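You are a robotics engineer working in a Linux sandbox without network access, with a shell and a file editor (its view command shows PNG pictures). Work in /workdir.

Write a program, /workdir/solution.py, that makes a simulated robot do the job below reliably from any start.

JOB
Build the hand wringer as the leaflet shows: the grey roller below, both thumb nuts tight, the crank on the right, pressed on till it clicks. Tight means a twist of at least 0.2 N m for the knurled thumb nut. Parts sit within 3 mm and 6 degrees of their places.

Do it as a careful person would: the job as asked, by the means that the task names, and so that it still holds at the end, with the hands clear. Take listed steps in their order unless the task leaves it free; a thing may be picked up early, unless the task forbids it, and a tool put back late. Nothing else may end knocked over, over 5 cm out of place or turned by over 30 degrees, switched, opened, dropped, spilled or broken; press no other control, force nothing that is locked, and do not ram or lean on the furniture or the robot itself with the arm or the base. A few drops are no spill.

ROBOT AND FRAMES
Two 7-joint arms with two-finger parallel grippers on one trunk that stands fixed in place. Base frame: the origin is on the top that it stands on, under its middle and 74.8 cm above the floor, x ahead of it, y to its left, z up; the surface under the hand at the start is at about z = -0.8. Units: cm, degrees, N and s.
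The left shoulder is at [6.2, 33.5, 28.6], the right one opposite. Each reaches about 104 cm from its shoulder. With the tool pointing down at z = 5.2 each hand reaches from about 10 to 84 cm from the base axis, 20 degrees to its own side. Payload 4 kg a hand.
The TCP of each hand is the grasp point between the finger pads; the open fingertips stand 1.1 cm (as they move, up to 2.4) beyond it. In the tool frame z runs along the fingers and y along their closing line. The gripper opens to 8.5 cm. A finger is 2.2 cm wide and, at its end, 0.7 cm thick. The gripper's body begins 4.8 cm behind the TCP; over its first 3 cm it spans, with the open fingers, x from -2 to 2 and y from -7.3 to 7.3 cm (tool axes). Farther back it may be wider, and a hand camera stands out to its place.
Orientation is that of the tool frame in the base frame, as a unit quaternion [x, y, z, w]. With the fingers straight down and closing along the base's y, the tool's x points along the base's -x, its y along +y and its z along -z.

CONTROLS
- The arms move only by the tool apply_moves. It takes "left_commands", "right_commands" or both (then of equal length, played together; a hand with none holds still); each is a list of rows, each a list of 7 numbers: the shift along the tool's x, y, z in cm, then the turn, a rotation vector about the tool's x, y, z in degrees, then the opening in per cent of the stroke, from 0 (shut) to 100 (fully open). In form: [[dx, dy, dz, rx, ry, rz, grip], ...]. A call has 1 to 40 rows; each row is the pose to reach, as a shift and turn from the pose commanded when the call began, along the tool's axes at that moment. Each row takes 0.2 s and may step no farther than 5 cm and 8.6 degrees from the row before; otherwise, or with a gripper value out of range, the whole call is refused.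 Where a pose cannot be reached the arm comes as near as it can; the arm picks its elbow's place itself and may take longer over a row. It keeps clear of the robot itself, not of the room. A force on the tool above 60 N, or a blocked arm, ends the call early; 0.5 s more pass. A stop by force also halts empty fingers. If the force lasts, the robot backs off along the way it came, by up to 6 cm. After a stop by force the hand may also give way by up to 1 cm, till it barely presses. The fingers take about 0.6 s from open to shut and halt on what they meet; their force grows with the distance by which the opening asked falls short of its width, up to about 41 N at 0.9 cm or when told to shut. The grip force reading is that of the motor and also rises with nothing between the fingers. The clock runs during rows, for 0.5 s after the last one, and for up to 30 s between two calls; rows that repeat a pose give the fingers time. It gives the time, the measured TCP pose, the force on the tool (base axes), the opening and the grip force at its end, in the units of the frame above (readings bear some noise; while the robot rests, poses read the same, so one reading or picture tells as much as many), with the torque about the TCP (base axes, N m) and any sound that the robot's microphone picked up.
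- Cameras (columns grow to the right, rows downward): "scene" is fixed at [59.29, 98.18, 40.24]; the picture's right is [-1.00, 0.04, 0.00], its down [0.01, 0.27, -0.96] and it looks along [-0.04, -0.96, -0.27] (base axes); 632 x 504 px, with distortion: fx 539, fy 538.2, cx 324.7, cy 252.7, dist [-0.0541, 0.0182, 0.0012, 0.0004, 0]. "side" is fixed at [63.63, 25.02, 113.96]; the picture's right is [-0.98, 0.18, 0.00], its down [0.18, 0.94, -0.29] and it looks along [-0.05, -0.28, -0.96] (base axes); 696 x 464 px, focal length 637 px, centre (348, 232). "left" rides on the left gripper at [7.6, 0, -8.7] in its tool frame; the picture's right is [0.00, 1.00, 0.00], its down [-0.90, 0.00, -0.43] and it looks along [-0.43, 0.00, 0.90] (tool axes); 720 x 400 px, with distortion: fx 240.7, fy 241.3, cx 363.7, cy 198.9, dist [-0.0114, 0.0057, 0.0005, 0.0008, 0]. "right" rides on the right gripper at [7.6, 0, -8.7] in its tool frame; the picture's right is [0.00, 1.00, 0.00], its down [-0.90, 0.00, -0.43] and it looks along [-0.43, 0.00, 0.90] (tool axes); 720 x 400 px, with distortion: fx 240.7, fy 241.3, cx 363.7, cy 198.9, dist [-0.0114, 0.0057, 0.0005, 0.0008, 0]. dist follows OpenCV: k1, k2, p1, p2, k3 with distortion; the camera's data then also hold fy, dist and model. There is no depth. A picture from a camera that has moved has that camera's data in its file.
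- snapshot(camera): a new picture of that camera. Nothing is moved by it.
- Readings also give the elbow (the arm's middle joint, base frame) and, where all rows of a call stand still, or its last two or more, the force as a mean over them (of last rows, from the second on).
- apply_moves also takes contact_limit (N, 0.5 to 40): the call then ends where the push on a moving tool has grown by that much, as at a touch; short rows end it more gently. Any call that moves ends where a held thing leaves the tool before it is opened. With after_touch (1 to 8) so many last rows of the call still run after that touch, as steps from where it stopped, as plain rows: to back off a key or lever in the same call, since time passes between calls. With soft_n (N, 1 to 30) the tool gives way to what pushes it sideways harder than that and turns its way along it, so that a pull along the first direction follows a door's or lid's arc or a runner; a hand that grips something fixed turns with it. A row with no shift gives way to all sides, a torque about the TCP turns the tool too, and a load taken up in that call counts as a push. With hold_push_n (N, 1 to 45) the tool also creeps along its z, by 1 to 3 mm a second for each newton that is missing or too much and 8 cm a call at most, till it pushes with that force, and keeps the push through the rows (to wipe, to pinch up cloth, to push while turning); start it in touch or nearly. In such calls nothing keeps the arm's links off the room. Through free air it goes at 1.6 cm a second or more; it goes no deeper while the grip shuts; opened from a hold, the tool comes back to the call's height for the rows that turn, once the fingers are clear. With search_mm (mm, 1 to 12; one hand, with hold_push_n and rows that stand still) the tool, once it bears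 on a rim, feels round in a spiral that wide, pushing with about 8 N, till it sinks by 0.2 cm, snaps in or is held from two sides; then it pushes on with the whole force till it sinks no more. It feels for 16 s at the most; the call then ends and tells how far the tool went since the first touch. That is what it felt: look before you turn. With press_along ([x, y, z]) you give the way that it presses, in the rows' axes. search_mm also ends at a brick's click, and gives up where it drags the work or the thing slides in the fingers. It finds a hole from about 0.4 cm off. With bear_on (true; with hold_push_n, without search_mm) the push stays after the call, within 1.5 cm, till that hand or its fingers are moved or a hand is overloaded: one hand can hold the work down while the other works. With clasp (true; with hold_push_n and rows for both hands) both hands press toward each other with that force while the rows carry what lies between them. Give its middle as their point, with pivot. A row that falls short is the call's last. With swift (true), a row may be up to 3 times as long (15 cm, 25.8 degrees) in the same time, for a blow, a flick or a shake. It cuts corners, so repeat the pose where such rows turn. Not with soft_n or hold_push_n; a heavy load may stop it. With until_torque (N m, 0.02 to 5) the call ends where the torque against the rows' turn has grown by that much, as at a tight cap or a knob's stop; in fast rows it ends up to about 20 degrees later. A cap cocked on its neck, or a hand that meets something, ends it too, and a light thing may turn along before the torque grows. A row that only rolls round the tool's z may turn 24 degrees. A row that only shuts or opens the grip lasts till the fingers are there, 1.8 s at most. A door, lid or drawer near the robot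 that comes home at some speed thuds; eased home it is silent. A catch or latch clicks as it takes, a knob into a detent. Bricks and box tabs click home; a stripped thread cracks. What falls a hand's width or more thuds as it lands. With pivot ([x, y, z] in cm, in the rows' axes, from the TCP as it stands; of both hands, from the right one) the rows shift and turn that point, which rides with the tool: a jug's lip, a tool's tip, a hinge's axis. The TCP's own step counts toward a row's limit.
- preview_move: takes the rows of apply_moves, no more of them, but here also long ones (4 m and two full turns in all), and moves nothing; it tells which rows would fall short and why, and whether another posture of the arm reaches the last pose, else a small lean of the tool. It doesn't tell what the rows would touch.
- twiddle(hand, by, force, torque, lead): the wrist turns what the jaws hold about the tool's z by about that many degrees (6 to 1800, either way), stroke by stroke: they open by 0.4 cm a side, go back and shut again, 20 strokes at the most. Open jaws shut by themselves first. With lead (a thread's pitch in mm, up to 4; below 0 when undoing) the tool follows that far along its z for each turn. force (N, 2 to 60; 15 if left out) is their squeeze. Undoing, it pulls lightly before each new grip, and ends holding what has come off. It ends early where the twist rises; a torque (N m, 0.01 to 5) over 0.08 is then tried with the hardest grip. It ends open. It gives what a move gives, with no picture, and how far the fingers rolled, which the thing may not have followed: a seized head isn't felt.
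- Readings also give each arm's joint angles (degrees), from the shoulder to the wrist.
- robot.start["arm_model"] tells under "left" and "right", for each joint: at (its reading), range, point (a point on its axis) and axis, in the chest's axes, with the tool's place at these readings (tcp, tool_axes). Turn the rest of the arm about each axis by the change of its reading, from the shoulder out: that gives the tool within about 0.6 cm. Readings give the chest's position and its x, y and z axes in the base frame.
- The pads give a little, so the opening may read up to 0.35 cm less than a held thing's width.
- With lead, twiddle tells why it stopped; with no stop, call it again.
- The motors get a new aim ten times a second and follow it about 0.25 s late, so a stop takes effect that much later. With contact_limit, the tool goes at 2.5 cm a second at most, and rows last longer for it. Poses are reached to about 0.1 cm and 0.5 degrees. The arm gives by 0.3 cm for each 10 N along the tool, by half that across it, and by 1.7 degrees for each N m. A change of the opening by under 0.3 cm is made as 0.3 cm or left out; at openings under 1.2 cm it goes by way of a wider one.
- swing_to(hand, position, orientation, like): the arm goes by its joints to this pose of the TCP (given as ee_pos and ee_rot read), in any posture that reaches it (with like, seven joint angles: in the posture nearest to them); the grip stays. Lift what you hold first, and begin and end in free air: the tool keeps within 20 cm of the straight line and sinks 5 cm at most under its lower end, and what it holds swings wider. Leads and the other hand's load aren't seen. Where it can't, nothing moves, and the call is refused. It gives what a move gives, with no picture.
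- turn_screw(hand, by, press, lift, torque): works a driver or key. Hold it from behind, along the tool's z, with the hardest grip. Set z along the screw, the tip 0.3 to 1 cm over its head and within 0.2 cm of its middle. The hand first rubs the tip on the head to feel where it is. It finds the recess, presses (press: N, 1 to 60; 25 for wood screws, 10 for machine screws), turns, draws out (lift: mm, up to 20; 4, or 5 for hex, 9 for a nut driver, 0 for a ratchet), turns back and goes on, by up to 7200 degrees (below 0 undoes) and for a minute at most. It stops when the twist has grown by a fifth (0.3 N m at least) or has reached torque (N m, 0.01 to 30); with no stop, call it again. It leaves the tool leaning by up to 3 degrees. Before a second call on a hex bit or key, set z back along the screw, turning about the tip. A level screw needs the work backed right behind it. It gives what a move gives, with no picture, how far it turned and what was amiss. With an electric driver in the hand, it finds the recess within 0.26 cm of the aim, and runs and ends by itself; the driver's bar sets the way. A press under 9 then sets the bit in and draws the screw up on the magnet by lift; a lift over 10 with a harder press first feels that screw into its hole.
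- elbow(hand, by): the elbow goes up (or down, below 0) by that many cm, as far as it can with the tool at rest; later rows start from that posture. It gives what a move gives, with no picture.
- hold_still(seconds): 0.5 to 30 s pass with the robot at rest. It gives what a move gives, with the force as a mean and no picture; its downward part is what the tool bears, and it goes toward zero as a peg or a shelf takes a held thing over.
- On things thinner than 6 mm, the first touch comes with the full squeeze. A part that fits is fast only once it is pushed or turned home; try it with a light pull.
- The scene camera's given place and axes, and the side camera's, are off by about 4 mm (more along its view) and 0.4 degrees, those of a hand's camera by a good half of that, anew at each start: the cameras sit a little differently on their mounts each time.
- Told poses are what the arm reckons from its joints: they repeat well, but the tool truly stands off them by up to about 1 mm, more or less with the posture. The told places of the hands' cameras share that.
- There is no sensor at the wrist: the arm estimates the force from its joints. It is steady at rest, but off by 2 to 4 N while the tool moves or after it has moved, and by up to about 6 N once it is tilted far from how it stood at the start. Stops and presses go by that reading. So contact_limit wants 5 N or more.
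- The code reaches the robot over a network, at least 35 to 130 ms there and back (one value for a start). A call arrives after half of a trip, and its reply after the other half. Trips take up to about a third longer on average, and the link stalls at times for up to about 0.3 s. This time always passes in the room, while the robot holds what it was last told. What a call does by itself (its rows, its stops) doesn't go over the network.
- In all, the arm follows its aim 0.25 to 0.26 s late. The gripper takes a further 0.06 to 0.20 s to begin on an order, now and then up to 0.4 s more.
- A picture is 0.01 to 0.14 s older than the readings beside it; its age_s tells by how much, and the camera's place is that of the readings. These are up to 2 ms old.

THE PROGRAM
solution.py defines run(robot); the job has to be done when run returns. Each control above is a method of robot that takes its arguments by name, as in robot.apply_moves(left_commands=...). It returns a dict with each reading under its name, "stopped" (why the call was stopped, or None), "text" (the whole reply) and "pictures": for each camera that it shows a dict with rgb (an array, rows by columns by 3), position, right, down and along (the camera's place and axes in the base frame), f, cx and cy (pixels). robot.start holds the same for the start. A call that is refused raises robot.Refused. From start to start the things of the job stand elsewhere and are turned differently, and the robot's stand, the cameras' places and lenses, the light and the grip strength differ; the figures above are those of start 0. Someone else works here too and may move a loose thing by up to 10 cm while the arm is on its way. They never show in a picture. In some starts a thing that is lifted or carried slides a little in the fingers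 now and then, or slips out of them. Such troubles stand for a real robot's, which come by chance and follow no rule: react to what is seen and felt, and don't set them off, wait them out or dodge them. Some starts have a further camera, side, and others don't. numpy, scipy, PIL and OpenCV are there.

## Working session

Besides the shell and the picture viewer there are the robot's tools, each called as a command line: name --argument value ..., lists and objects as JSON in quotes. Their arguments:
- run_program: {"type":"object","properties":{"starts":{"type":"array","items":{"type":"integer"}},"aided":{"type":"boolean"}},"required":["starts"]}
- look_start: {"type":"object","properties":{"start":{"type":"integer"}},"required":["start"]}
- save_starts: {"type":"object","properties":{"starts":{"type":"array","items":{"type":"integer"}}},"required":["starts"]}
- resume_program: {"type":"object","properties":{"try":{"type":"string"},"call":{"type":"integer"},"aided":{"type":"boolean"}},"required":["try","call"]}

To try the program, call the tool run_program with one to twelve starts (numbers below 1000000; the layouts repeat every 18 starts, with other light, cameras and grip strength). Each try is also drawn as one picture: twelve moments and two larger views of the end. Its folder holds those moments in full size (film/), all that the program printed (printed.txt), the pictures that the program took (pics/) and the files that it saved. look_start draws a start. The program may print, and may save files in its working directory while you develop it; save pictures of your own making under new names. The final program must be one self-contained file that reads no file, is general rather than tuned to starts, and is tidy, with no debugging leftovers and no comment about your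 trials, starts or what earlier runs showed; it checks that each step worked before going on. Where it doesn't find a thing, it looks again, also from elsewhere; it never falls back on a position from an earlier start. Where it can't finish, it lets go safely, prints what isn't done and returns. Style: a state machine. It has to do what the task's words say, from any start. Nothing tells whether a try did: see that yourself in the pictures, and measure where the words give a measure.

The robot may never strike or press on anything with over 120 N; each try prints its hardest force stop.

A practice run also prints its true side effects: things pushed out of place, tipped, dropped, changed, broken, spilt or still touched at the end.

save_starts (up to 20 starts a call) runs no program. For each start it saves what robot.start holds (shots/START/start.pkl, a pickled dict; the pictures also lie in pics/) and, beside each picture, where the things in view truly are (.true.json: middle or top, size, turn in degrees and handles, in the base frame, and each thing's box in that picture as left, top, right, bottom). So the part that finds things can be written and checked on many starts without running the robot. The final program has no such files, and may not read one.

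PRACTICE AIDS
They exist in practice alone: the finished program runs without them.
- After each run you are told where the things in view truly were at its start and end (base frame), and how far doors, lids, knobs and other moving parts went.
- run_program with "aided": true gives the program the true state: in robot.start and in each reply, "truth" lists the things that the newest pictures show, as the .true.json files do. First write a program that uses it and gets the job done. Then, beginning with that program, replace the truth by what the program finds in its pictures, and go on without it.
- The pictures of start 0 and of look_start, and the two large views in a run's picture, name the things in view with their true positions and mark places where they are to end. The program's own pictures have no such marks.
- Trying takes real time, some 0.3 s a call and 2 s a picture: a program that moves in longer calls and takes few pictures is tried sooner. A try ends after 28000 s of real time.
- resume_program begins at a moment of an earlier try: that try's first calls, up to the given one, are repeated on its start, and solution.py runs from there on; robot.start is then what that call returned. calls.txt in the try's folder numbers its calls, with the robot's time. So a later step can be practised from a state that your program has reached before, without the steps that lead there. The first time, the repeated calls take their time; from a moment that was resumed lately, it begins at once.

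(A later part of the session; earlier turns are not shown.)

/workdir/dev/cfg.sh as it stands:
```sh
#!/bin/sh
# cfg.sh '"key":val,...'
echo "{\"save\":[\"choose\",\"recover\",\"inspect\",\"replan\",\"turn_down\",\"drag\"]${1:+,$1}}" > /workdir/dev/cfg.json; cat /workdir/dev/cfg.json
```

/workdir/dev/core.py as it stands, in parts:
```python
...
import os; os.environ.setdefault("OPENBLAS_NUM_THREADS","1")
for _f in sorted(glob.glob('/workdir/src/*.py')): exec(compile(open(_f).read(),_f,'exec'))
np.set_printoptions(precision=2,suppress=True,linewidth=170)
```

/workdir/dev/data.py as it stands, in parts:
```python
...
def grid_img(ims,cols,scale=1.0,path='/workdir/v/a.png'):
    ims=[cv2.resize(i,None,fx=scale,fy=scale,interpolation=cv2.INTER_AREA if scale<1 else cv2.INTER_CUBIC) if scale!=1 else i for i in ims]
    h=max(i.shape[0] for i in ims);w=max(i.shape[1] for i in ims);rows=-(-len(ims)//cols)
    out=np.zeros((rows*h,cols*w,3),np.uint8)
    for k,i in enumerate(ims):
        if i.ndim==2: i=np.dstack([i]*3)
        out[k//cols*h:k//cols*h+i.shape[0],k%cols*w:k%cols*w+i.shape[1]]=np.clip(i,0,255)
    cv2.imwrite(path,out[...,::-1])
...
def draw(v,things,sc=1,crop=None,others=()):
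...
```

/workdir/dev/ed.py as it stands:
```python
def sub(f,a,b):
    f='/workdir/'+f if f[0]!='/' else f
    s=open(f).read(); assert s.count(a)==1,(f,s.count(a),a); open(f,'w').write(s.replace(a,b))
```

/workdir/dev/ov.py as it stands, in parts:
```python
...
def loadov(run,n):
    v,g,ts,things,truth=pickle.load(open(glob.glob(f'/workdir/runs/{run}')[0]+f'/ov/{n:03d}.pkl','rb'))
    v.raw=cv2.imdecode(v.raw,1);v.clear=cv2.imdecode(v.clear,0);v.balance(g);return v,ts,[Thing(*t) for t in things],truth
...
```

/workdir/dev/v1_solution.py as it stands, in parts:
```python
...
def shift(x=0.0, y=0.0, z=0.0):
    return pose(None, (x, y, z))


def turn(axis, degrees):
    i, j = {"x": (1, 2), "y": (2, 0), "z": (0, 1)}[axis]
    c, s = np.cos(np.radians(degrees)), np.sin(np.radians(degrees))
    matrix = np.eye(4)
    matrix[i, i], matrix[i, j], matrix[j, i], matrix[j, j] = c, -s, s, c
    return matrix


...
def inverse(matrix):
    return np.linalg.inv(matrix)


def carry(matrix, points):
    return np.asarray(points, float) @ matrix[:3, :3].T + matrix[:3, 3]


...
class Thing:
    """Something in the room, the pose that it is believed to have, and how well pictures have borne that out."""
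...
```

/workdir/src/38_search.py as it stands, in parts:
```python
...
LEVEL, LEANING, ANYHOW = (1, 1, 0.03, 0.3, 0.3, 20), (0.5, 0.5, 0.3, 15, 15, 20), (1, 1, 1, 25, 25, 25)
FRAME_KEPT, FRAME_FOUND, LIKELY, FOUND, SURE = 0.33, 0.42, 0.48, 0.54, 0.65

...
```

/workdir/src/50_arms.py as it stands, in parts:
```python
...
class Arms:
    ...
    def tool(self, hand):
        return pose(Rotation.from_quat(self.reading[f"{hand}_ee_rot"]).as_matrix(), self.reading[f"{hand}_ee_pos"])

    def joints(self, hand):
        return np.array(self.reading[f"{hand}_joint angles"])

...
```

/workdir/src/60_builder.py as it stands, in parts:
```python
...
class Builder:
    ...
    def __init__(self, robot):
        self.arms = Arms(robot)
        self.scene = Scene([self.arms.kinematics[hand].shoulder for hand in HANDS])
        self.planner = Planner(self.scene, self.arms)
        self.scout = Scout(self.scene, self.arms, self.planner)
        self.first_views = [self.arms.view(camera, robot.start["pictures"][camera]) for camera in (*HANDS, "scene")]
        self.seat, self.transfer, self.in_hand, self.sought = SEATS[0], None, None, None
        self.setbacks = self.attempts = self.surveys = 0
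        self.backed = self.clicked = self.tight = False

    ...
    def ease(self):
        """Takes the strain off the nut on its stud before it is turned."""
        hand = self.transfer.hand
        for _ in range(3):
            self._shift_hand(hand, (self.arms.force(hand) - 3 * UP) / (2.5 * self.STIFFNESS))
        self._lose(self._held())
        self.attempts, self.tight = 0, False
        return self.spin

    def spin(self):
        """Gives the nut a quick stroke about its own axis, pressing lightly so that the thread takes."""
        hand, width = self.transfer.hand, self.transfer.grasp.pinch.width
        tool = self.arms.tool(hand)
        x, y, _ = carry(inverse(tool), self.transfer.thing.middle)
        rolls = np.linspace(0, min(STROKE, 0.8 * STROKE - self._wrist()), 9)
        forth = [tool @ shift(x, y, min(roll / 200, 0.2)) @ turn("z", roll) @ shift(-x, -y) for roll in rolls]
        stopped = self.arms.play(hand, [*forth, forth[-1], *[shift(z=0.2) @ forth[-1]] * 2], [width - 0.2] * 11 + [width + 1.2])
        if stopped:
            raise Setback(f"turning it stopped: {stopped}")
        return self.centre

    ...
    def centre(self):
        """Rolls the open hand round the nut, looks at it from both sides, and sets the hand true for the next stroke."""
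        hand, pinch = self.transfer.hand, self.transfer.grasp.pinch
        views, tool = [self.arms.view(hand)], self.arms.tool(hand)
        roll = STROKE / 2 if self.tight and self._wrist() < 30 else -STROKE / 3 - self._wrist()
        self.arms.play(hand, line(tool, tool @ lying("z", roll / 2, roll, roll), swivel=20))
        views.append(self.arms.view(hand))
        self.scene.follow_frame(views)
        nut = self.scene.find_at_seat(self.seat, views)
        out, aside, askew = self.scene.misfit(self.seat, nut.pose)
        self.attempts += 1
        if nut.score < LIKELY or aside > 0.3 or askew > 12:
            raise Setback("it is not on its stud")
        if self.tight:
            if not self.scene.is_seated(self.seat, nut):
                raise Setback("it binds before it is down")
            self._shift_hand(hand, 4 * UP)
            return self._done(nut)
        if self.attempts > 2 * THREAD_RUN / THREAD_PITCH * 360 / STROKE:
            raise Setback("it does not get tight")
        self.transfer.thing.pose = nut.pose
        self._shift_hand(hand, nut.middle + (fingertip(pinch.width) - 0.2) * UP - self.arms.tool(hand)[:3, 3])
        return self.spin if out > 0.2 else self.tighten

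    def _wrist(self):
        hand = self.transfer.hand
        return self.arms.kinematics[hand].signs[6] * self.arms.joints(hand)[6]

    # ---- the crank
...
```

```bash
cd /workdir && grep -v joints runs/040*/log.txt | cut -c1-200 | head -150
```

```text
  [161] choose t=0 cpu=1 
== left thumb nut: right cost 2.8 fitting True lean 0>0 w2.58
  [161] approach t=0 cpu=1 
    search nut 0.82 err[-0.04  0.03 -0.02] tilt1/0 yaw-0.5
  [163] grip t=386 cpu=1 
      #164 apply_moves right {'contact_limit': 8.0} F[0.6, -1.1, 1.5] M[0.22, 0.22, 0.03] o4.55 p[61.9, 7.53, 3.36] 
  [165] lift t=391 cpu=1 
  [166] carry_over t=393 cpu=1 
    search nut 0.75 err[0.03 0.05 0.04] tilt0/0 yaw0.2
    search nut 0.76 err[0.01 0.09 0.1 ] tilt3/0 yaw0.2
    fit frame 0.73 d[ 0.13  0.03 -0.07][-0.   0.  -0.4] err[ 0.06  0.04 -0.05] tilt0/0 yaw-0.1
  [168] align t=399 cpu=2 [3.02 0.1  0.38]
      #169 elbow right {'by': 20} F[0.7, -2.1, 0.5] M[0.41, 0.14, -0.05] o2.6 p[51.03, -7.27, 21.13] right hand out of reach, approached as far as the arm can: row 1
      #170 apply_moves right {'contact_limit': 8.0} F[0.0, -1.0, 1.3] M[0.31, -0.14, 0.05] o2.6 p[51.06, -7.26, 19.36] 
    search nut 0.75 err[0.07 0.   0.  ] tilt1/0 yaw0.2
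    search nut 0.78 err[ 0.09 -0.07 -0.09] tilt3/0 yaw0.2
    fit frame 0.76 d[ 0.    0.   -0.06][-0.   0.   0.1] err[ 0.05  0.04 -0.03] tilt0/0 yaw-0.0
  [171] insert t=402 cpu=2 [1.27 0.05 0.69]
      #172 apply_moves right {'contact_limit': 8.0} F[-0.2, -2.3, 1.6] M[0.35, -0.04, 0.03] o2.6 p[51.02, -7.13, 18.84] stopped in row 6 (right hand): the force on the tool changed by as much as was a
  [172] feel t=404 cpu=2 [0.75 0.04 0.34]
      #173 apply_moves right {'hold_push_n': 8.0, 'search_mm': 2, 'press_along': [0.010819490739558851, -0.001279911322291425, 0.9999406484622694]} F[0.4, -1.1, 8.1] M[0.54, -0.04, 0.05] o2.6 p[51.02,
  [173] ease t=422 cpu=2 [0.67 0.05 0.35]
  [176] spin t=424 cpu=2 
      p [51.01 -7.13 18.76] F [ 0.2 -0.2  5.5] j7 -73 ecc [-0.05 -0.    2.06] misfit [0.67 0.05 0.67] [([51.0, -7.2, 16.8], 22.0), ([44.7, 0.1, 8.3], 143.0)]
  [177] centre t=429 cpu=2 
      p [51.01 -7.42 18.48] F [ 0.8 -0.7  0.9] j7 58 ecc [-0.22 -0.12  1.77] misfit [0.67 0.05 0.67] [([51.0, -7.2, 16.7], -158.0), ([44.7, 0.1, 8.3], 142.0)]
    fit frame 0.76 d[-0.07  0.02  0.04][-0.  -0.1  0.5] err[-0.02  0.05  0.06] tilt0/0 yaw0.5
    search nut 0.36 err[ 0.05 -0.03 -0.6 ] tilt1/0 yaw30.5
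    search nut 0.67 err[0.07 0.02 0.12] tilt1/0 yaw30.5
  [181] spin t=432 cpu=2 
      p [51.06 -7.14 19.07] F [-0.1 -1.  -0.6] j7 -14 ecc [-0.02  0.    2.25] misfit [0.68 0.06 0.93] [([51.0, -7.2, 16.7], -158.0), ([44.7, 0.1, 8.3], 142.0)]
  [182] centre t=437 cpu=2 
      p [51.04 -7.14 19.01] F [ 0.1 -1.   2. ] j7 103 ecc [ 0.   -0.02  2.19] misfit [0.68 0.06 0.93] [([51.0, -7.2, 16.7], 45.0), ([44.7, 0.1, 8.3], 143.0)]
    fit frame 0.74 d[-0.02 -0.04  0.11][ 0.  -0.1  0.1] err[-0.03  0.01  0.13] tilt0/0 yaw-0.4
    search nut 0.39 err[-0.03 -0.14 -0.45] tilt3/0 yaw7.6
    search nut 0.70 err[0.05 0.01 0.04] tilt1/0 yaw7.6
  [186] spin t=441 cpu=3 
      p [51.07 -7.16 18.93] F [ 0.4 -1.8  1.3] j7 -4 ecc [-0.01 -0.03  2.19] misfit [0.54 0.03 1.15] [([51.0, -7.2, 16.7], 45.0), ([44.7, 0.1, 8.3], 143.0)]
  [187] centre t=445 cpu=3 
      p [51.05 -7.17 18.88] F [ 0.5 -1.2  2.3] j7 86 ecc [-0.01  0.01  2.14] misfit [0.54 0.03 1.15] [([51.0, -7.2, 16.6], -105.0), ([44.7, 0.1, 8.3], 143.0)]
    fit frame 0.78 d[ 0.01 -0.01  0.1 ][ 0. -0. -0.] err[-0.01  0.01  0.12] tilt0/0 yaw-0.4
    search nut 0.49 err[-0.   -0.17 -0.36] tilt3/0 yaw-22.4
    search nut 0.64 err[0.06 0.02 0.13] tilt2/0 yaw-22.4
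  [191] spin t=449 cpu=3 
      p [50.99 -7.16 18.86] F [ 0.4 -1.7  1.1] j7 -1 ecc [0.05 0.03 2.13] misfit [0.54 0.03 1.54] [([51.0, -7.2, 16.6], -105.0), ([44.7, 0.1, 8.3], 143.0)]
  [192] centre t=453 cpu=3 
      p [51.09 -7.05 18.89] F [ 1.4 -0.8  0.9] j7 86 ecc [0.11 0.03 2.16] misfit [0.54 0.03 1.54] [([51.0, -7.2, 16.6], 109.0), ([44.7, 0.1, 8.3], 143.0)]
    fit frame 0.77 d[-0.01  0.02  0.1 ][ 0. -0.  0.] err[-0.02  0.03  0.12] tilt0/0 yaw-0.4
    search nut 0.45 err[-0.01 -0.13 -0.35] tilt3/0 yaw33.6
    search nut 0.64 err[0.05 0.03 0.08] tilt1/0 yaw33.6
  [196] spin t=456 cpu=3 
      p [51.   -7.21 18.85] F [ 0.2 -0.4  0.5] j7 -1 ecc [ 0.08 -0.01  2.17] misfit [0.49 0.01 1.49] [([51.0, -7.2, 16.6], 109.0), ([44.7, 0.1, 8.3], 143.0)]
  [197] centre t=460 cpu=3 
      p [51.05 -7.08 18.82] F [ 0.2 -1.6  1.7] j7 86 ecc [0.07 0.01 2.14] misfit [0.49 0.01 1.49] [([51.0, -7.2, 16.6], -36.0), ([44.7, 0.1, 8.3], 143.0)]
    fit frame 0.76 d[-0.01  0.01  0.1 ][-0.  0. -0.] err[-0.03  0.04  0.12] tilt0/0 yaw-0.4
    search nut 0.41 err[-0.   -0.07 -0.32] tilt1/0 yaw-1.4
    search nut 0.64 err[0.04 0.04 0.02] tilt1/0 yaw-1.4
  [201] spin t=464 cpu=4 
      p [51.04 -7.15 18.83] F [ 1.6 -0.9  0.4] j7 -1 ecc [ 0.   -0.02  2.21] misfit [0.44 0.01 1.19] [([51.0, -7.2, 16.6], -36.0), ([44.7, 0.1, 8.3], 143.0)]
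  [202] centre t=468 cpu=4 
      p [50.98 -7.08 18.82] F [ 1.3 -1.7  0.6] j7 86 ecc [ 0.05 -0.05  2.2 ] misfit [0.44 0.01 1.19] [([51.0, -7.2, 16.5], 179.0), ([44.7, 0.1, 8.3], 143.0)]
    fit frame 0.77 d[ 0.01 -0.    0.08][-0.  0. -0.] err[-0.02  0.03  0.11] tilt0/0 yaw-0.5
    search nut 0.43 err[-0.02 -0.07 -0.21] tilt1/0 yaw-36.5
    search nut 0.65 err[0.05 0.04 0.09] tilt1/0 yaw-36.5
  [206] spin t=472 cpu=4 
      p [51.1  -7.11 18.83] F [-0.1 -1.9 -0.2] j7 -1 ecc [-0.05 -0.03  2.24] misfit [0.41 0.01 1.14] [([51.0, -7.2, 16.5], 179.0), ([44.7, 0.1, 8.3], 143.0)]
  [207] centre t=476 cpu=4 
      p [50.95 -7.21 18.79] F [ 0.7 -2.1  0.7] j7 86 ecc [-0.07 -0.08  2.2 ] misfit [0.41 0.01 1.14] [([51.0, -7.2, 16.5], 35.0), ([44.7, 0.1, 8.3], 143.0)]
    fit frame 0.76 d[ 0.   -0.    0.07][-0.  0. -0.] err[-0.02  0.02  0.09] tilt0/0 yaw-0.5
    search nut 0.44 err[ 0.03 -0.   -0.12] tilt0/0 yaw17.5
    search nut 0.59 err[0.05 0.02 0.03] tilt1/0 yaw17.5
  [211] spin t=480 cpu=4 
      p [51.04 -7.12 18.77] F [ 1.2 -1.8  0.1] j7 0 ecc [-0.02  0.02  2.24] misfit [0.37 0.02 1.09] [([51.0, -7.2, 16.5], 35.0), ([44.7, 0.1, 8.3], 143.0)]
  [212] centre t=484 cpu=4 
      p [51.04 -7.27 18.79] F [ 0.1 -1.6  0.3] j7 86 ecc [-0.12  0.01  2.26] misfit [0.37 0.02 1.09] [([51.0, -7.2, 16.4], -105.0), ([44.7, 0.1, 8.3], 143.0)]
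    fit frame 0.78 d[0.02 0.01 0.07][-0.  0.  0.] err[-0.    0.03  0.09] tilt0/0 yaw-0.5
    search nut 0.51 err[0.05 0.04 0.01] tilt1/0 yaw-22.5
    search nut 0.60 err[0.07 0.04 0.1 ] tilt2/0 yaw-22.5
  [216] spin t=488 cpu=4 
      p [51.06 -7.2  18.72] F [ 1.2 -1.3  1.3] j7 0 ecc [ 0.05 -0.04  2.22] misfit [0.35 0.04 1.82] [([51.0, -7.2, 16.4], -105.0), ([44.7, 0.1, 8.3], 143.0)]
  [217] centre t=492 cpu=4 
      p [50.97 -7.   18.73] F [-0.5 -2.5  0.7] j7 86 ecc [ 0.13 -0.09  2.23] misfit [0.35 0.04 1.82] [([51.0, -7.2, 16.4], 109.0), ([44.7, 0.1, 8.3], 143.0)]
    fit frame 0.78 d[-0.    0.01  0.07][-0.  0. -0.] err[-0.01  0.03  0.09] tilt0/0 yaw-0.5
    search nut 0.57 err[ 0.03  0.03 -0.02] tilt1/0 yaw33.5
    search nut 0.62 err[0.05 0.03 0.05] tilt1/0 yaw33.5
  [221] spin t=496 cpu=5 
      p [50.99 -7.14 18.54] F [ 0.4 -1.3  0.7] j7 0 ecc [0.02 0.02 2.16] misfit [0.22 0.02 0.8 ] [([51.0, -7.2, 16.4], 109.0), ([44.7, 0.1, 8.3], 143.0)]
  [222] centre t=500 cpu=5 
      p [51.07 -7.12 18.59] F [ 1.2 -1.5  0.8] j7 85 ecc [0.01 0.05 2.21] misfit [0.22 0.02 0.8 ] [([51.0, -7.2, 16.4], -36.0), ([44.7, 0.1, 8.3], 143.0)]
    fit frame 0.78 d[0.02 0.01 0.06][-0.1  0.   0. ] err[0.   0.03 0.08] tilt0/0 yaw-0.5
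    search nut 0.57 err[ 0.05  0.03 -0.05] tilt1/0 yaw-1.5
    search nut 0.60 err[0.07 0.03 0.  ] tilt1/0 yaw-1.5
  [226] spin t=504 cpu=5 
      p [51.04 -7.08 18.55] F [ 0.4 -1.7  0.6] j7 0 ecc [-0.05  0.02  2.2 ] misfit [0.2  0.01 0.91] [([51.0, -7.2, 16.4], -36.0), ([44.7, 0.1, 8.3], 143.0)]
  [227] centre t=508 cpu=5 
      p [51.05 -7.18 18.61] F [ 0.2 -1.2  0.4] j7 85 ecc [-0.05  0.01  2.26] misfit [0.2  0.01 0.91] [([51.0, -7.2, 16.3], -180.0), ([44.7, 0.1, 8.3], 143.0)]
    fit frame 0.79 d[-0.02  0.01  0.06][-0.1  0.   0. ] err[-0.02  0.03  0.08] tilt0/0 yaw-0.5
    search nut 0.59 err[0.04 0.04 0.03] tilt1/0 yaw-37.5
    search nut 0.61 err[0.04 0.05 0.07] tilt1/0 yaw-37.5
  [231] tighten t=512 cpu=5 
      p [50.99 -7.17 18.58] F [ 1.2 -1.1  0.3] j7 0 ecc [0.05 0.   2.25] misfit [0.18 0.01 1.  ] [([51.0, -7.2, 16.3], -180.0), ([44.7, 0.1, 8.3], 143.0)]
      #232 twiddle right {'by': 180, 'torque': 0.25, 'force': 20, 'lead': 1.0} F[-0.1, -1.2, 1.0] M[0.19, -0.02, -0.03] o3.88 p[51.02, -7.21, 18.61] fingers rolled: 180.0 | strokes: 2
  [232] centre t=521 cpu=5 
      p [51.02 -7.21 18.61] F [-0.1 -1.2  1. ] j7 144 ecc [-0.07  0.03  2.28] misfit [0.18 0.01 1.  ] [([51.0, -7.2, 16.3], 0.0), ([44.7, 0.1, 8.3], 143.0)]
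    fit frame 0.73 d[-0.02  0.    0.06][0.  0.  0.1] err[-0.05  0.03  0.08] tilt0/0 yaw-0.4
    search nut 0.74 err[ 0.05  0.04 -0.07] tilt1/0 yaw-37.4
    search nut 0.74 err[ 0.05  0.04 -0.04] tilt1/0 yaw-37.4
  [236] tighten t=526 cpu=6 
      p [51.02 -7.16 18.46] F [-0.4 -1.8  1.2] j7 -15 ecc [0.02 0.02 2.23] misfit [0.09 0.03 0.79] [([51.0, -7.2, 16.3], 0.0), ([44.7, 0.1, 8.3], 143.0)]
      #237 twiddle right {'by': 180, 'torque': 0.25, 'force': 20, 'lead': 1.0} F[0.1, -0.7, 1.2] M[0.24, 0.04, 0.03] o3.88 p[51.04, -7.18, 18.43] fingers rolled: 180.0 | strokes: 2
  [237] centre t=535 cpu=6 
      p [51.04 -7.18 18.43] F [ 0.1 -0.7  1.2] j7 126 ecc [-0.05  0.    2.2 ] misfit [0.09 0.03 0.79] [([51.0, -7.2, 16.2], -179.0), ([44.7, 0.1, 8.3], 143.0)]
    fit frame 0.78 d[ 0.02 -0.03  0.04][-0.   0.  -0.1] err[-0.03  0.    0.06] tilt0/0 yaw-0.5
    search nut 0.66 err[ 0.03  0.01 -0.01] tilt1/0 yaw-38.5
    search nut 0.66 err[0.03 0.01 0.01] tilt1/0 yaw-38.5
  [241] tighten t=540 cpu=6 
      p [51.05 -7.19 18.41] F [ 0.  -1.6  0.6] j7 -20 ecc [ 0.02 -0.04  2.22] misfit [0.06 0.02 0.93] [([51.0, -7.2, 16.2], -179.0), ([44.7, 0.1, 8.3], 143.0)]
      #242 twiddle right {'by': 180, 'torque': 0.25, 'force': 20, 'lead': 1.0} F[-0.2, -1.8, -0.3] M[0.34, 0.04, -0.01] o3.92 p[51.0, -7.1, 18.42] fingers rolled: 140.0 | strokes: 3 | stopped: the twi
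      #243 twiddle right {'by': 30, 'torque': 0.38, 'force': 60, 'lead': 1.0} F[1.0, -1.6, 1.5] M[0.21, 0.15, 0.03] o3.85 p[51.01, -7.07, 18.41] fingers rolled: 1.0 | strokes: 2 | stopped: the twist a
  [243] centre t=569 cpu=6 
      p [51.01 -7.07 18.41] F [ 1.  -1.6  1.5] j7 118 ecc [0.1  0.02 2.22] misfit [0.06 0.02 0.93] [([51.0, -7.2, 16.2], 4.0), ([44.7, 0.1, 8.3], 142.0)]
    fit frame 0.79 d[-0.02 -0.02 -0.01][-0.  0. -0.] err[-0.06 -0.02  0.01] tilt0/0 yaw0.5
    search nut 0.67 err[-0.   0.  -0.1] tilt1/0 yaw-41.5
    search nut 0.68 err[-0.   0.  -0.1] tilt1/0 yaw-41.5
  [247] choose t=574 cpu=6 
== right thumb nut: left cost 1.9 fitting True lean 0>0 w2.58
  [247] approach t=574 cpu=7 
    search nut 0.79 err[-0.05 -0.03 -0.  ] tilt0/0 yaw15.5
  [250] grip t=583 cpu=7 
      #251 apply_moves left {'contact_limit': 8.0} F[-1.0, -0.2, 0.6] M[-0.26, -0.19, -0.1] o4.6 p[49.9, 11.65, 3.4] 
  [252] lift t=588 cpu=7 
  [253] carry_over t=589 cpu=7 
    search nut 0.76 err[-0.06 -0.03  0.06] tilt0/1 yaw15.1
    search nut 0.79 err[-0.04 -0.    0.11] tilt3/1 yaw15.1
    fit frame 0.81 d[ 0.02 -0.02  0.08][-0.1  0.   0.2] err[-0.05 -0.04  0.11] tilt0/0 yaw0.7
  [255] align t=591 cpu=7 [2.99 0.1  0.39]
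      #256 elbow left {'by': 20} F[0.3, -2.5, 0.9] M[0.11, 0.19, -0.07] o2.52 p[38.41, 7.5, 21.19] left hand out of reach, approached as far as the arm can: row 1
      #257 apply_moves left {'contact_limit': 8.0} F[-0.4, -0.9, 2.1] M[0.05, 0.14, 0.11] o2.52 p[38.3, 7.39, 19.54] 
    search nut 0.73 err[-0.05 -0.07 -0.02] tilt0/1 yaw15.7
    search nut 0.75 err[-0.01 -0.01  0.07] tilt2/1 yaw15.7
    fit frame 0.80 d[-0.    0.02  0.1 ][-0.   0.  -0.1] err[-0.05 -0.03  0.12] tilt0/0 yaw0.6
  [258] insert t=593 cpu=7 [1.3  0.08 0.29]
      #259 apply_moves left {'contact_limit': 8.0} F[-0.3, -0.2, 2.4] M[-0.34, 0.06, 0.03] o2.52 p[38.31, 7.44, 18.84] stopped in row 10 (left hand): the force on the tool changed by as much as was as
  [259] feel t=596 cpu=7 [0.6  0.06 0.24]
      #260 apply_moves left {'hold_push_n': 8.0, 'search_mm': 2, 'press_along': [0.006017980395582158, 0.003799243387610657, 0.9999746745101298]} F[2.3, -2.9, 9.1] M[0.36, 0.31, -0.01] o2.52 p[38.33, 
  [260] ease t=613 cpu=7 [0.54 0.04 0.18]
  [263] spin t=616 cpu=7 
      p [38.32  7.42 18.78] F [-0.3 -0.3  4.9] j7 -92 ecc [-0.07 -0.01  2.06] misfit [0.54 0.05 0.18] [([38.3, 7.4, 16.8], 38.0), ([44.7, 0.1, 8.3], 142.0)]
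  [264] centre t=621 cpu=7 
      p [38.09  7.25 18.59] F [-0.9  1.1  1.1] j7 34 ecc [-0.21 -0.06  1.87] misfit [0.54 0.05 0.18] [([38.3, 7.4, 16.7], -142.0), ([44.7, 0.1, 8.3], 142.0)]
```

```bash
cd /workdir/dev && cat > t.py <<'EOF'
from ed import sub
import re,glob
f='src/60_builder.py'
sub(f,'''        self.attempts, self.tight = 0, False
        return self.spin''','''        wrist = self.arms.kinematics[hand].signs[6] * self.arms.joints(hand)[6]
        self.wound_back = self.arms.tool(hand) @ turn("z", -np.clip(wrist + STROKE / 2, 0, STROKE - 30))
        self.attempts, self.tight = 0, False
        return self.spin''')
sub(f,'np.linspace(0, min(STROKE, 0.8 * STROKE - self._wrist()), 9)','np.linspace(0, STROKE - self._rolled(), 9)')
sub(f,'roll = STROKE / 2 if self.tight and self._wrist() < 30 else -STROKE / 3 - self._wrist()','roll = STROKE * (self.tight and self._rolled() < STROKE / 2) - self._rolled()')
sub(f,'''    def _wrist(self):
        hand = self.transfer.hand
        return self.arms.kinematics[hand].signs[6] * self.arms.joints(hand)[6]
''','''    def _rolled(self):
        """How far the hand is through its stroke."""
        cosine, sine = (inverse(self.wound_back) @ self.arms.tool(self.transfer.hand))[:2, 0]
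        return (np.degrees(np.arctan2(sine, cosine)) + 90) % 360 - 90
''')
sub(f,'self.seat, self.transfer, self.in_hand, self.sought = SEATS[0], None, None, None','''self.seat = SEATS[0]
        self.transfer = self.in_hand = self.sought = self.wound_back = None''')
sub(f,'if nut.score < LIKELY or aside','if nut.score < GLIMPSED or aside')
for g in glob.glob('/workdir/src/*.py'):
    s=open(g).read();open(g,'w').write(s.replace('FRAME_FOUND','GLIMPSED'))
EOF
python3 t.py; cd ..; sh dev/cfg.sh; cat dev/sum.py; python3 dev/sum.py 37 | cut -c1-220 | head -70
```

```text
{"save":["choose","recover","inspect","replan","turn_down","drag"]}
"""sum.py RUNNO... : one short digest per run"""
import sys,glob,re,itertools
for d in [d for n in sys.argv[1:] for d in sorted(glob.glob(f'/workdir/runs/{int(n):03d}_*'),key=lambda d:int(d.split('start')[1]))]:
    L=open(d+'/log.txt').read().split('\n');out=[];t=0;last='';cpu=0
    for l in L:
        m=re.match(r'  \[(\d+)\] (\w+) t=(\d+) cpu=(\d+)',l)
        if m:
            t=m[3];cpu=m[4]
            if m[2] in('inspect','survey','replan','recover','look_elsewhere','give_up','feel') or m[2]==last=='insert': out.append(f'{m[2][:4] if m[2]!="insert" else "JAM"}@{m[1]}')
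            last=m[2]
        elif l.startswith('=='): out.append('|'+''.join(w[0] if i<len(l[3:].split(':')[0].split())-1 else w[:3].capitalize() for i,w in enumerate(l[3:].split(':')[0].split()))+('' if 'fitting True' in l else '(park)'))
        elif 'heard' in l: out.append('<'+re.search(r'heard: ([^|]*)',l)[1].strip()+'@'+re.search(r'#(\d+)',l)[1]+'>')
        elif 'swing_to' in l and l[0]==' ': out.append('sw')
        elif l and l[0]!=' ': out.append('['+l.split(': ',1)[-1][:70]+']')
    out=[k+(f'x{n}' if (n:=len(list(g)))>1 else '') for k,g in itertools.groupby(out)]
    print(d.split('/')[-1],f'L{int(d.split("start")[1])%18} t={t} cpu={cpu}',' '.join(out)[:900])
037_start108 L0 t=821 cpu=59 |lLin |rLin |gRol |yRol |lpBlo |rpBlo(park) |rpBlo |lSpr |rSpr |tBar |ltNut feel@159 [it binds before it is down] reco@177 insp@179 |ltNut feel@188 feel@192 |rtNut feel@209 |Cra(park) |Cra <s
037_start109 L1 t=878 cpu=78 insp@18 |lLin insp@36 |rLin(park)x2 |rLin |gRol |yRol |lpBlo |rpBlo |lSpr |rSpr |tBar |ltNut feel@183 |rtNut feel@215 |Cra(park) |Cra <snap@268> [The wringer is built.]
037_start110 L2 t=792 cpu=42 |lLin |rLin |gRol |yRol |lpBlo |rpBlo feel@94 |lSpr |rSpr |tBar |ltNut feel@152 [it binds before it is down] reco@172 insp@174 |ltNut feel@183 |rtNut feel@202 |Cra <snap@238> [The wringer is 
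037_start111 L3 t=766 cpu=81 insp@18 insp@23 |lLin |rLin |gRol |yRol |lpBlo |rpBlo |lSpr |rSpr |tBar |ltNut feel@160 |rtNut(park) |rtNut feel@201 |Cra(park) |Cra <snap@247> [The wringer is built.]
037_start112 L4 t=840 cpu=77 |lLin |rLin(park)x2 |rLin |gRol |yRol |lpBlo |rpBlo |lSpr |rSpr |tBar |ltNut feel@172 |rtNut feel@204 feel@210 [turning it stopped: the jaws are shut, and hold nothing] reco@219 insp@221 swx3
037_start113 L5 t=784 cpu=74 insp@18 insp@22 |lLin |rLin insp@53 |gRol |yRol |lpBlo |rpBlo |lSpr |rSpr |tBar |ltNut feel@164 [it binds before it is down] reco@182 insp@184 |ltNut feel@193 |rtNut feel@211 |Cra <snap@246> 
037_start114 L6 t=984 cpu=111 insp@18 |lLin(park) insp@24 |lLin(park) |lLin |rLin(park) |rLin |gRol |yRol |lpBlo |rpBlo feel@131 |lSpr |rSpr |tBar |ltNut feel@188 [it binds before it is down] reco@208 insp@210 |ltNut fee
037_start115 L7 t=792 cpu=59 |lLin |rLin |gRol |yRol |lpBlo |rpBlo(park) |rpBlo |lSpr |rSpr |tBar(park) |tBar |ltNut feel@171 |rtNut feel@203 [it binds before it is down] reco@224 insp@226 |rtNut feel@235 |Cra <snap@259>
037_start116 L8 t=896 cpu=87 |lLin |rLin |gRol |yRol feel@68 feel@70 |lpBlo [it slipped out of the fingers] reco@80 insp@82 |lpBlo(park) |lpBlo |rpBlo(park) [it slipped out of the fingers] reco@119 insp@122 |rpBlo |lSpr 
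```

```bash
cd /workdir && sh_() { awk -v a="$2" -v b="$3" '/^  \[[0-9]+\]/{n=substr($1,2)+0} n>=a&&n<=b' runs/$1/log.txt | sed "s/stopped in row/STOP/; s/ (.* hand): the force on the tool changed.*//; s/'press_along.*\]}//; s/apply_moves//" | cut -c1-190; }; declare -f sh_ > dev/sh_.sh; echo 'sh_ "$@"' >> dev/sh_.sh; sh_ 037_start112 221 258 | grep -v "swing\|like" | head -20; echo; sh_ 037_start110 90 97; echo; sh_ 037_start116 64 73
```

```text
  [221] inspect t=656 cpu=60 
    fit frame 0.17 d[0.01 0.03 0.01][ 0.  -0.   0.2] err[-2.48 -0.23  0.03] tilt0/0 yaw9.4
    search frame 0.36 err[-1.06  0.58  0.01] tilt0/0 yaw4.9
    search nut 0.14 err[-3.64 -1.05 -0.48] tilt0/0 yaw42.1
    search nut 0.24 err[-3.56 -1.34  0.95] tilt1/0 yaw42.1
  [241] choose t=684 cpu=62 
  [241] survey t=684 cpu=62 
    fit frame 0.18 d[ 0.09 -0.03 -0.12][-0.   0.  -0.1] err[-2.29 -0.3  -0.1 ] tilt0/0 yaw9.1
    search frame 0.27 err[-0.65 -0.08  0.05] tilt1/0 yaw3.3
    search frame 0.43 err[ 0.24 -0.21 -0.1 ] tilt0/0 yaw0.2
    identify crank 0.82 err[-0.01  0.05 -0.04] tilt86/88 yaw0.2 at[18.  12.3  1.6] lean86
right thumb nut: it is not to be seen
  [258] recover t=712 cpu=68 
  [258] choose t=712 cpu=68 
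  [258] survey t=712 cpu=68 
    fit frame 0.70 d[-0.21  0.18  0.19][0.1 0.1 0.1] err[ 0.04 -0.02  0.21] tilt0/0 yaw0.3
    identify crank 0.75 err[-0.05  0.07 -0.01] tilt86/88 yaw0.3 at[17.9 12.4  1.6] lean86
right thumb nut: it is not to be seen

  [91] align t=216 cpu=31 [9.2  0.12 0.58]
      #92  left {'contact_limit': 8.0} F[-0.6, -2.1, -0.2] M[0.21, 0.12, 0.1] o2.29 p[54.81, 4.91, 18.18] 
    search block 0.71 err[-0.13  0.17 -0.1 ] tilt0/1 yaw-0.2
    search block 0.75 err[-0.05  0.08  0.09] tilt0/1 yaw-0.3
    fit frame 0.83 d[ 0.03 -0.03  0.08][ 0.  -0.  -0.1] err[-0.01 -0.    0.12] tilt0/0 yaw-0.2
  [93] insert t=219 cpu=31 [4.76 0.03 0.23]
      #94  left {'contact_limit': 8.0} F[-3.8, 0.1, 1.0] M[-0.12, -0.16, 0.11] o2.29 p[54.77, 4.93, 16.51] STOP 13
  [94] feel t=222 cpu=31 [3.09 0.03 0.18]
      #95  left {'hold_push_n': 8.0, 'search_mm': 4,  F[-2.4, -1.9, 0.7] M[0.19, -0.02, 0.21] o2.29 p[54.75, 5.04, 13.29] the left tool went since the first touch: [-0.03, 0.03, -3.15] | STO
  [95] insert t=226 cpu=31 [-0.13  0.03  0.42]
      #96  left {'contact_limit': 8.0} F[-3.5, -1.0, 5.6] M[0.2, 0.1, 0.19] o2.29 p[54.76, 5.05, 13.28] 
  [96] release t=228 cpu=31 [-0.15  0.03  0.22]
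    search block 0.70 err[-0.04 -0.    0.06] tilt1/2 yaw-0.7
    search block 0.73 err[-0.04  0.02  0.1 ] tilt1/2 yaw-0.8

  [65] align t=165 cpu=33 [9.84 0.11 0.86]
      #66  left {'contact_limit': 8.0} F[1.1, -0.4, -2.5] M[0.09, 0.08, 0.06] o3.97 p[53.89, 7.57, 17.18] 
    search yellow roller 0.75 err[-0.41  0.04  0.05] tilt0/90 yaw0.4
    search yellow roller 0.74 err[-0.54  0.07  0.09] tilt0/90 yaw0.4
    fit frame 0.61 d[-0.02  0.01  0.02][ 0.  -0.   0.2] err[-0.05  0.06  0.06] tilt0/0 yaw-0.4
    search frame 0.61 err[-0.05  0.06  0.04] tilt0/0 yaw-0.4
  [67] insert t=167 cpu=33 [7.1  0.07 0.27]
      #68  left {'contact_limit': 8.0} F[0.5, 0.4, -4.0] M[0.01, -0.06, -0.21] o3.97 p[53.88, 7.51, 12.81] STOP 18
  [68] feel t=172 cpu=33 [2.7  0.04 0.73]
      #69  left {'hold_push_n': 8.0, 'search_mm': 4,  F[0.3, -0.6, -1.6] M[0.05, -0.07, 0.0] o3.97 p[53.68, 7.54, 11.83] the left tool went since the first touch: [-0.18, 0.02, -0.88] | STOP
  [69] insert t=180 cpu=33 [1.29 0.17 6.71]
      #70  left {'contact_limit': 8.0} F[0.4, -1.4, -3.0] M[0.24, 0.06, -0.1] o3.97 p[53.72, 7.53, 11.98] STOP 2
  [70] feel t=181 cpu=33 [1.49 0.15 4.84]
      #71  left {'hold_push_n': 8.0, 'search_mm': 4,  F[2.2, 0.9, 0.9] M[-0.04, 0.46, -0.09] o3.97 p[53.62, 7.61, 10.25] the left tool went since the first touch: [-0.14, 0.09, -1.57] | STOP
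  [71] insert t=193 cpu=33 [0.22 0.12 4.34]
      #72  left {'contact_limit': 8.0} F[-0.9, 1.0, 6.7] M[-0.03, 0.57, -0.02] o3.97 p[53.68, 7.53, 10.19] 
  [72] release t=196 cpu=33 [0.03 0.09 0.64]
    search yellow roller 0.85 err[-0.08  0.03  0.02] tilt0/90 yaw-0.4
    search yellow roller 0.86 err[0.   0.01 0.1 ] tilt0/90 yaw-0.4
```

```bash
cd /workdir && bash dev/sh_.sh 037_start116 57 64; cat dev/ov.py; cd dev; python3 ov.py 037_start116 65 67
```

```text
  [58] choose t=153 cpu=32 
== yellow roller: left cost 3.5 fitting True lean 0>0 w4.0
  [58] approach t=153 cpu=32 
    search yellow roller 0.78 err[-0.4   0.08 -0.03] tilt1/90 yaw-0.4
  [60] grip t=156 cpu=32 
      #61  left {'contact_limit': 8.0} F[0.4, -1.2, 1.3] M[0.28, 0.15, 0.03] o6.0 p[35.37, 25.38, 4.23] 
  [62] lift t=161 cpu=32 
  [63] carry_over t=162 cpu=32 
    search yellow roller 0.76 err[-0.38  0.07  0.06] tilt1/89 yaw0.4
    search yellow roller 0.70 err[ 0.01 -0.02  0.07] tilt1/89 yaw0.4
    fit frame 0.68 d[ 0.   -0.   -0.02][ 0.  -0.  -0.2] err[-0.03  0.05  0.02] tilt0/0 yaw-0.6
"""ov.py RUN_start n n n ... [-s scale] [-c radius] : overlay of logged fits"""
from data import *
import sys
def loadov(run,n):
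    v,g,ts,things,truth=pickle.load(open(glob.glob(f'/workdir/runs/{run}')[0]+f'/ov/{n:03d}.pkl','rb'))
    v.raw=cv2.imdecode(v.raw,1);v.clear=cv2.imdecode(v.clear,0);v.balance(g);return v,ts,[Thing(*t) for t in things],truth
if __name__=='__main__':
    import argparse
    p=argparse.ArgumentParser();p.add_argument('run');p.add_argument('n',type=int,nargs='+');p.add_argument('-s',type=float,default=2);p.add_argument('-c',type=int,default=110);p.add_argument('-k',type=int,default=3);p.add_argument('-r',action='store_true');a=p.parse_args()
    ims=[]
    for n in a.n:
        v,ts,things,_=loadov(a.run,n);b={}
        for k,P,sc,nm in ts:
            if k not in b or sc>b[k][0]+.03: b[k]=(sc,Thing(k,P))
        T=[x[1] for x in b.values()];im=draw(v,[] if a.r else T,a.s,(T[0].middle,a.c) if a.c else None,T+[t for t in things if t.kind not in b or t.kind!='frame']).copy()
        cv2.putText(im,str(n),(3,16),0,.55,(0,255,255),2);ims.append(im)
    grid_img(ims,min(a.k,len(ims)))
```

```bash
cd /workdir/dev; python3 ov.py 037_start116 60 65 67 -c 0 -s 1.3 -k 1
```

```text
(no output)
```

View /workdir/v/a.png

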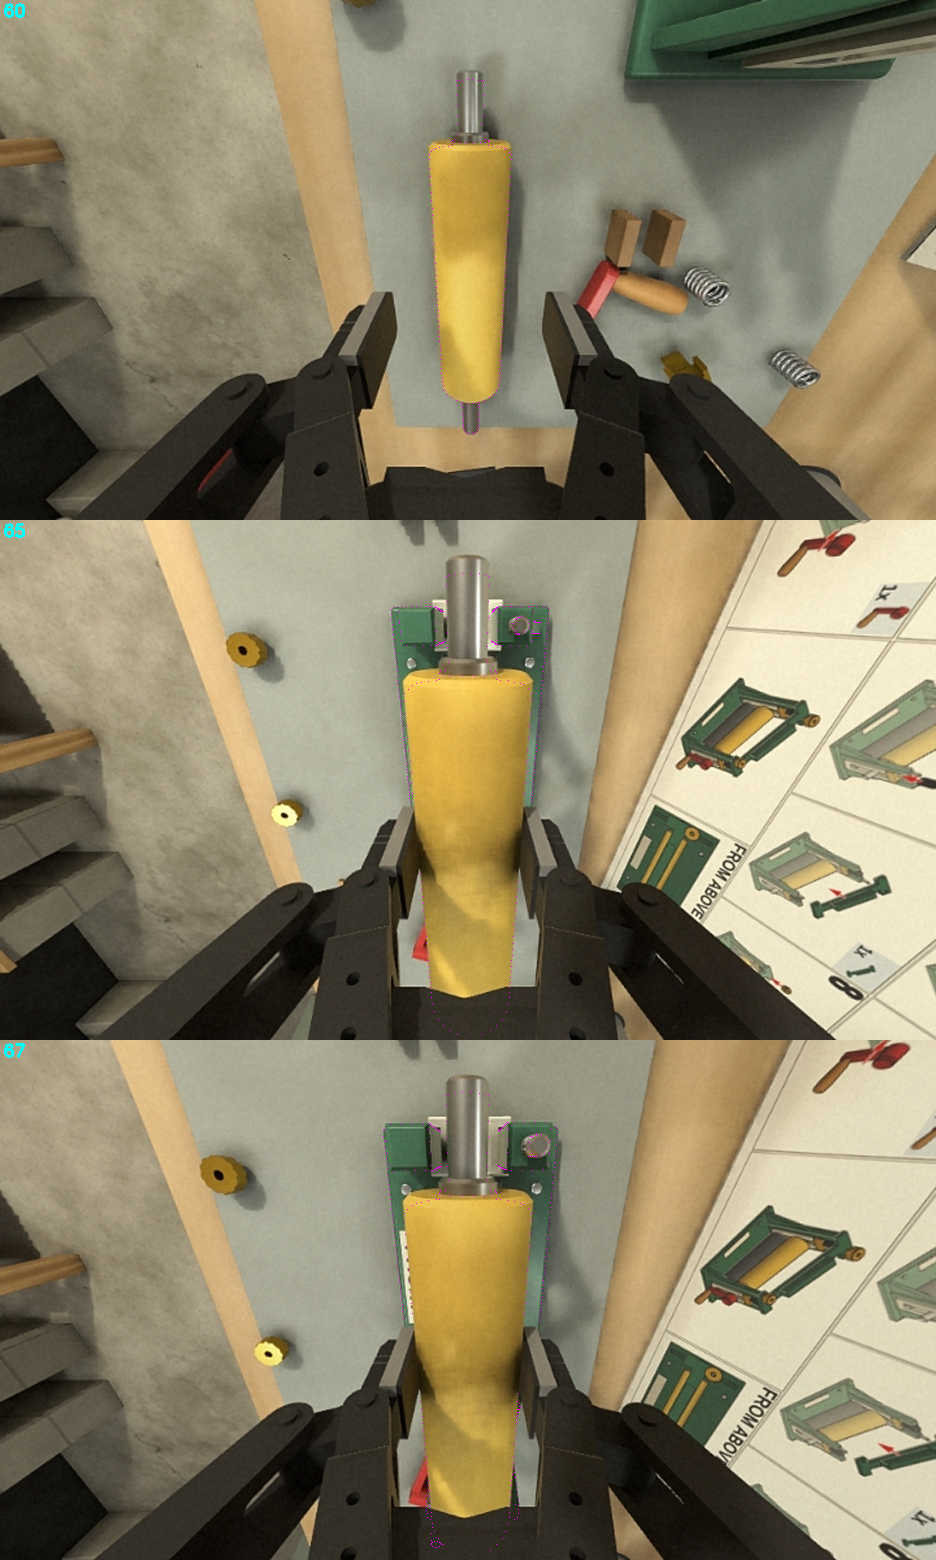

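```bash
cd /workdir/dev; cat > t.py <<'EOF'
from ov import *
ims=[]
for n in (60,65):
    v,ts,things,truth=loadov('037_start116',n)
    for k,P,sc,nm in ts:
        if 'roller' in k:
            t=Thing(k,P);others=[x for x in things if x.kind!=k]
            ims.append(draw(v,[t],4,(carry(P,(10,0,0)),60)))
            if n==60: ims.append(draw(v,[t],4,(carry(P,(-9,0,0)),60)))
    P=ts[0][1]
    print(n,[(round(d,2),round(float(fit(k0:=ts[0][0],P@shift(d),[v],others,(.02,.05,.05,.5,.5,.5),P).score),3)) for d in np.arange(-.3,.71,.1)])
grid_img(ims,2)
EOF
python3 t.py | sed 's/np.float64//g'
```

```text
60 [((-0.3), 0.87), ((-0.2), 0.781), ((-0.1), 0.744), ((0.0), 0.774), ((0.1), 0.812), ((0.2), 0.689), ((0.3), 0.699), ((0.4), 0.689), ((0.5), 0.612), ((0.6), 0.639), ((0.7), 0.641)]
65 [((-0.3), 0.772), ((-0.2), 0.619), ((-0.1), 0.597), ((0.0), 0.763), ((0.1), 0.731), ((0.2), 0.596), ((0.3), 0.576), ((0.4), 0.597), ((0.5), 0.537), ((0.6), 0.572), ((0.7), 0.556)]
```

View /workdir/v/a.png

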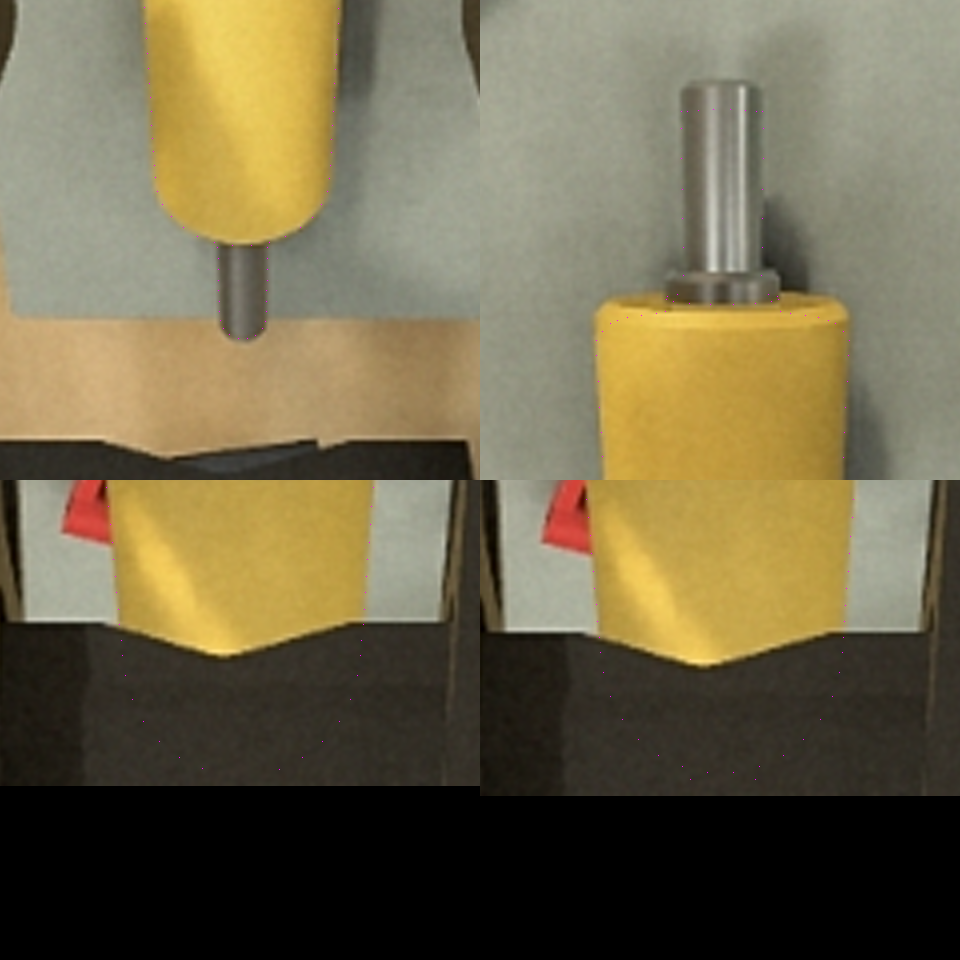

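```bash
cd /workdir/dev; sed -n '/def mask_gripper/,/def mask_spheres/p' ../src/30_view.py; cat > t.py <<'EOF'
from ov import *
ims=[]
for r,n in (('037_start116',60),('037_start116',65),('037_start110',93),('037_start112',171)):
    v,ts,things,truth=loadov(r,n)
    im=np.uint8(255*(v.raw/255)**.6);e=cv2.Canny(np.uint8(v.clear>0)*255,50,100)>0;im[e]=(255,0,255);ims.append(im[150:])
grid_img(ims,2)
EOF
python3 t.py
```

```text
    def mask_gripper(self, tool, opening):
        self.tool, self.opening = tool, opening
        for solid in finger_solids(opening):
            outline = cv2.convexHull(np.int32(self.project(carry(tool, solid)).round()))
            cv2.fillConvexPoly(self.clear, outline, 0)
            cv2.polylines(self.clear, [outline], True, 0, 4)

    def mask_spheres(self, centres, radii):
```

View /workdir/v/a.png

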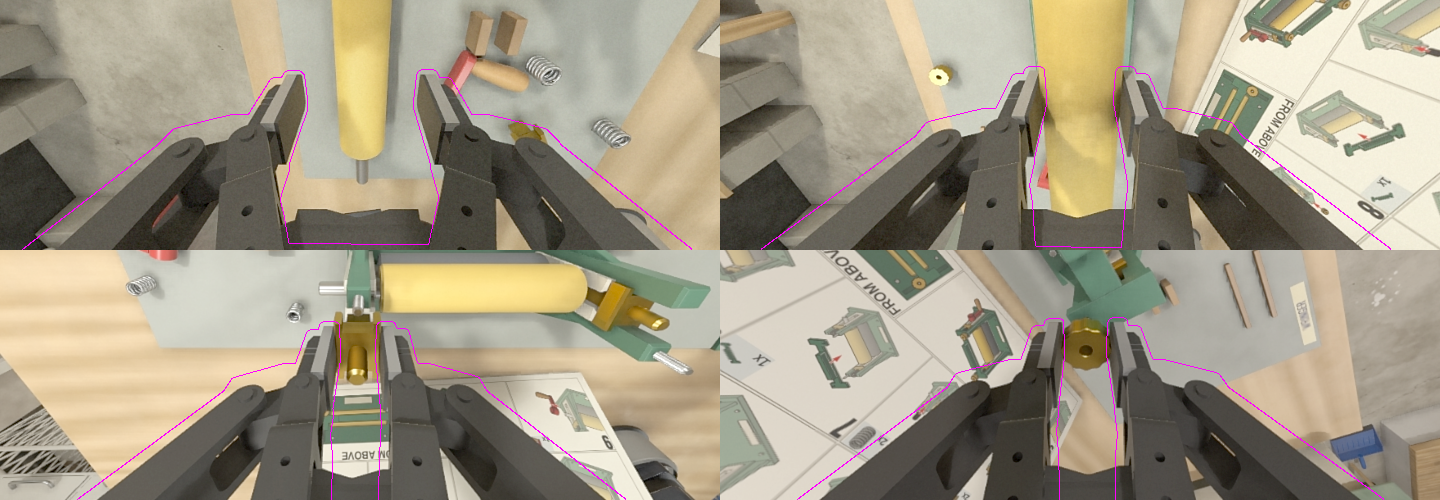

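```bash
cd /workdir/dev; grep -n -A16 "^def finger_solids" ../src/*.py | cut -d- -f3- ; grep -n "finger_solids" ../src/*.py
```

```text
../src/30_view.py:47:def finger_solids(opening):
    """Convex solids in the tool frame that cover what a hand's camera sees of its own gripper."""
    half, tip = opening / 2, fingertip(opening)
    solids = ([box(1.1, (half, half + 0.7), (tip - 3.8, tip - 0.3)), box(0.8, (half, half + 0.7), (tip,))],
              [box(0.85, (half + 0.5, half + 1.35), (tip - 4.5, tip - 0.6))],
              [box(1.35, (half, half + 1.7), (tip - 6, tip - 3.8)), box(1.35, (half + 3.3,), (tip - 6, tip - 4.5))],
              [box(1.95, (half - 0.1, half + 1.4), (tip - 5.2,)), box(1.95, (0.5, 2.2), (-8,))],
              [box(1.3, (half + 1.5, half + 3.3), (tip - 5,)), box(1.3, (4.5, 7.4), (-8,))])
    return [s for solid in solids for s in mirrored(solid, "y")] + [box(3.5, 3.0, (-8, -6.9))]


class View(Lens):
    """A picture with its colour classes, its edges, and the pixels that the robot itself does not cover."""

    BINS = 8

    def __init__(self, camera, picture, correction, gains):
../src/30_view.py:47:def finger_solids(opening):
../src/30_view.py:77:        for solid in finger_solids(opening):
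```

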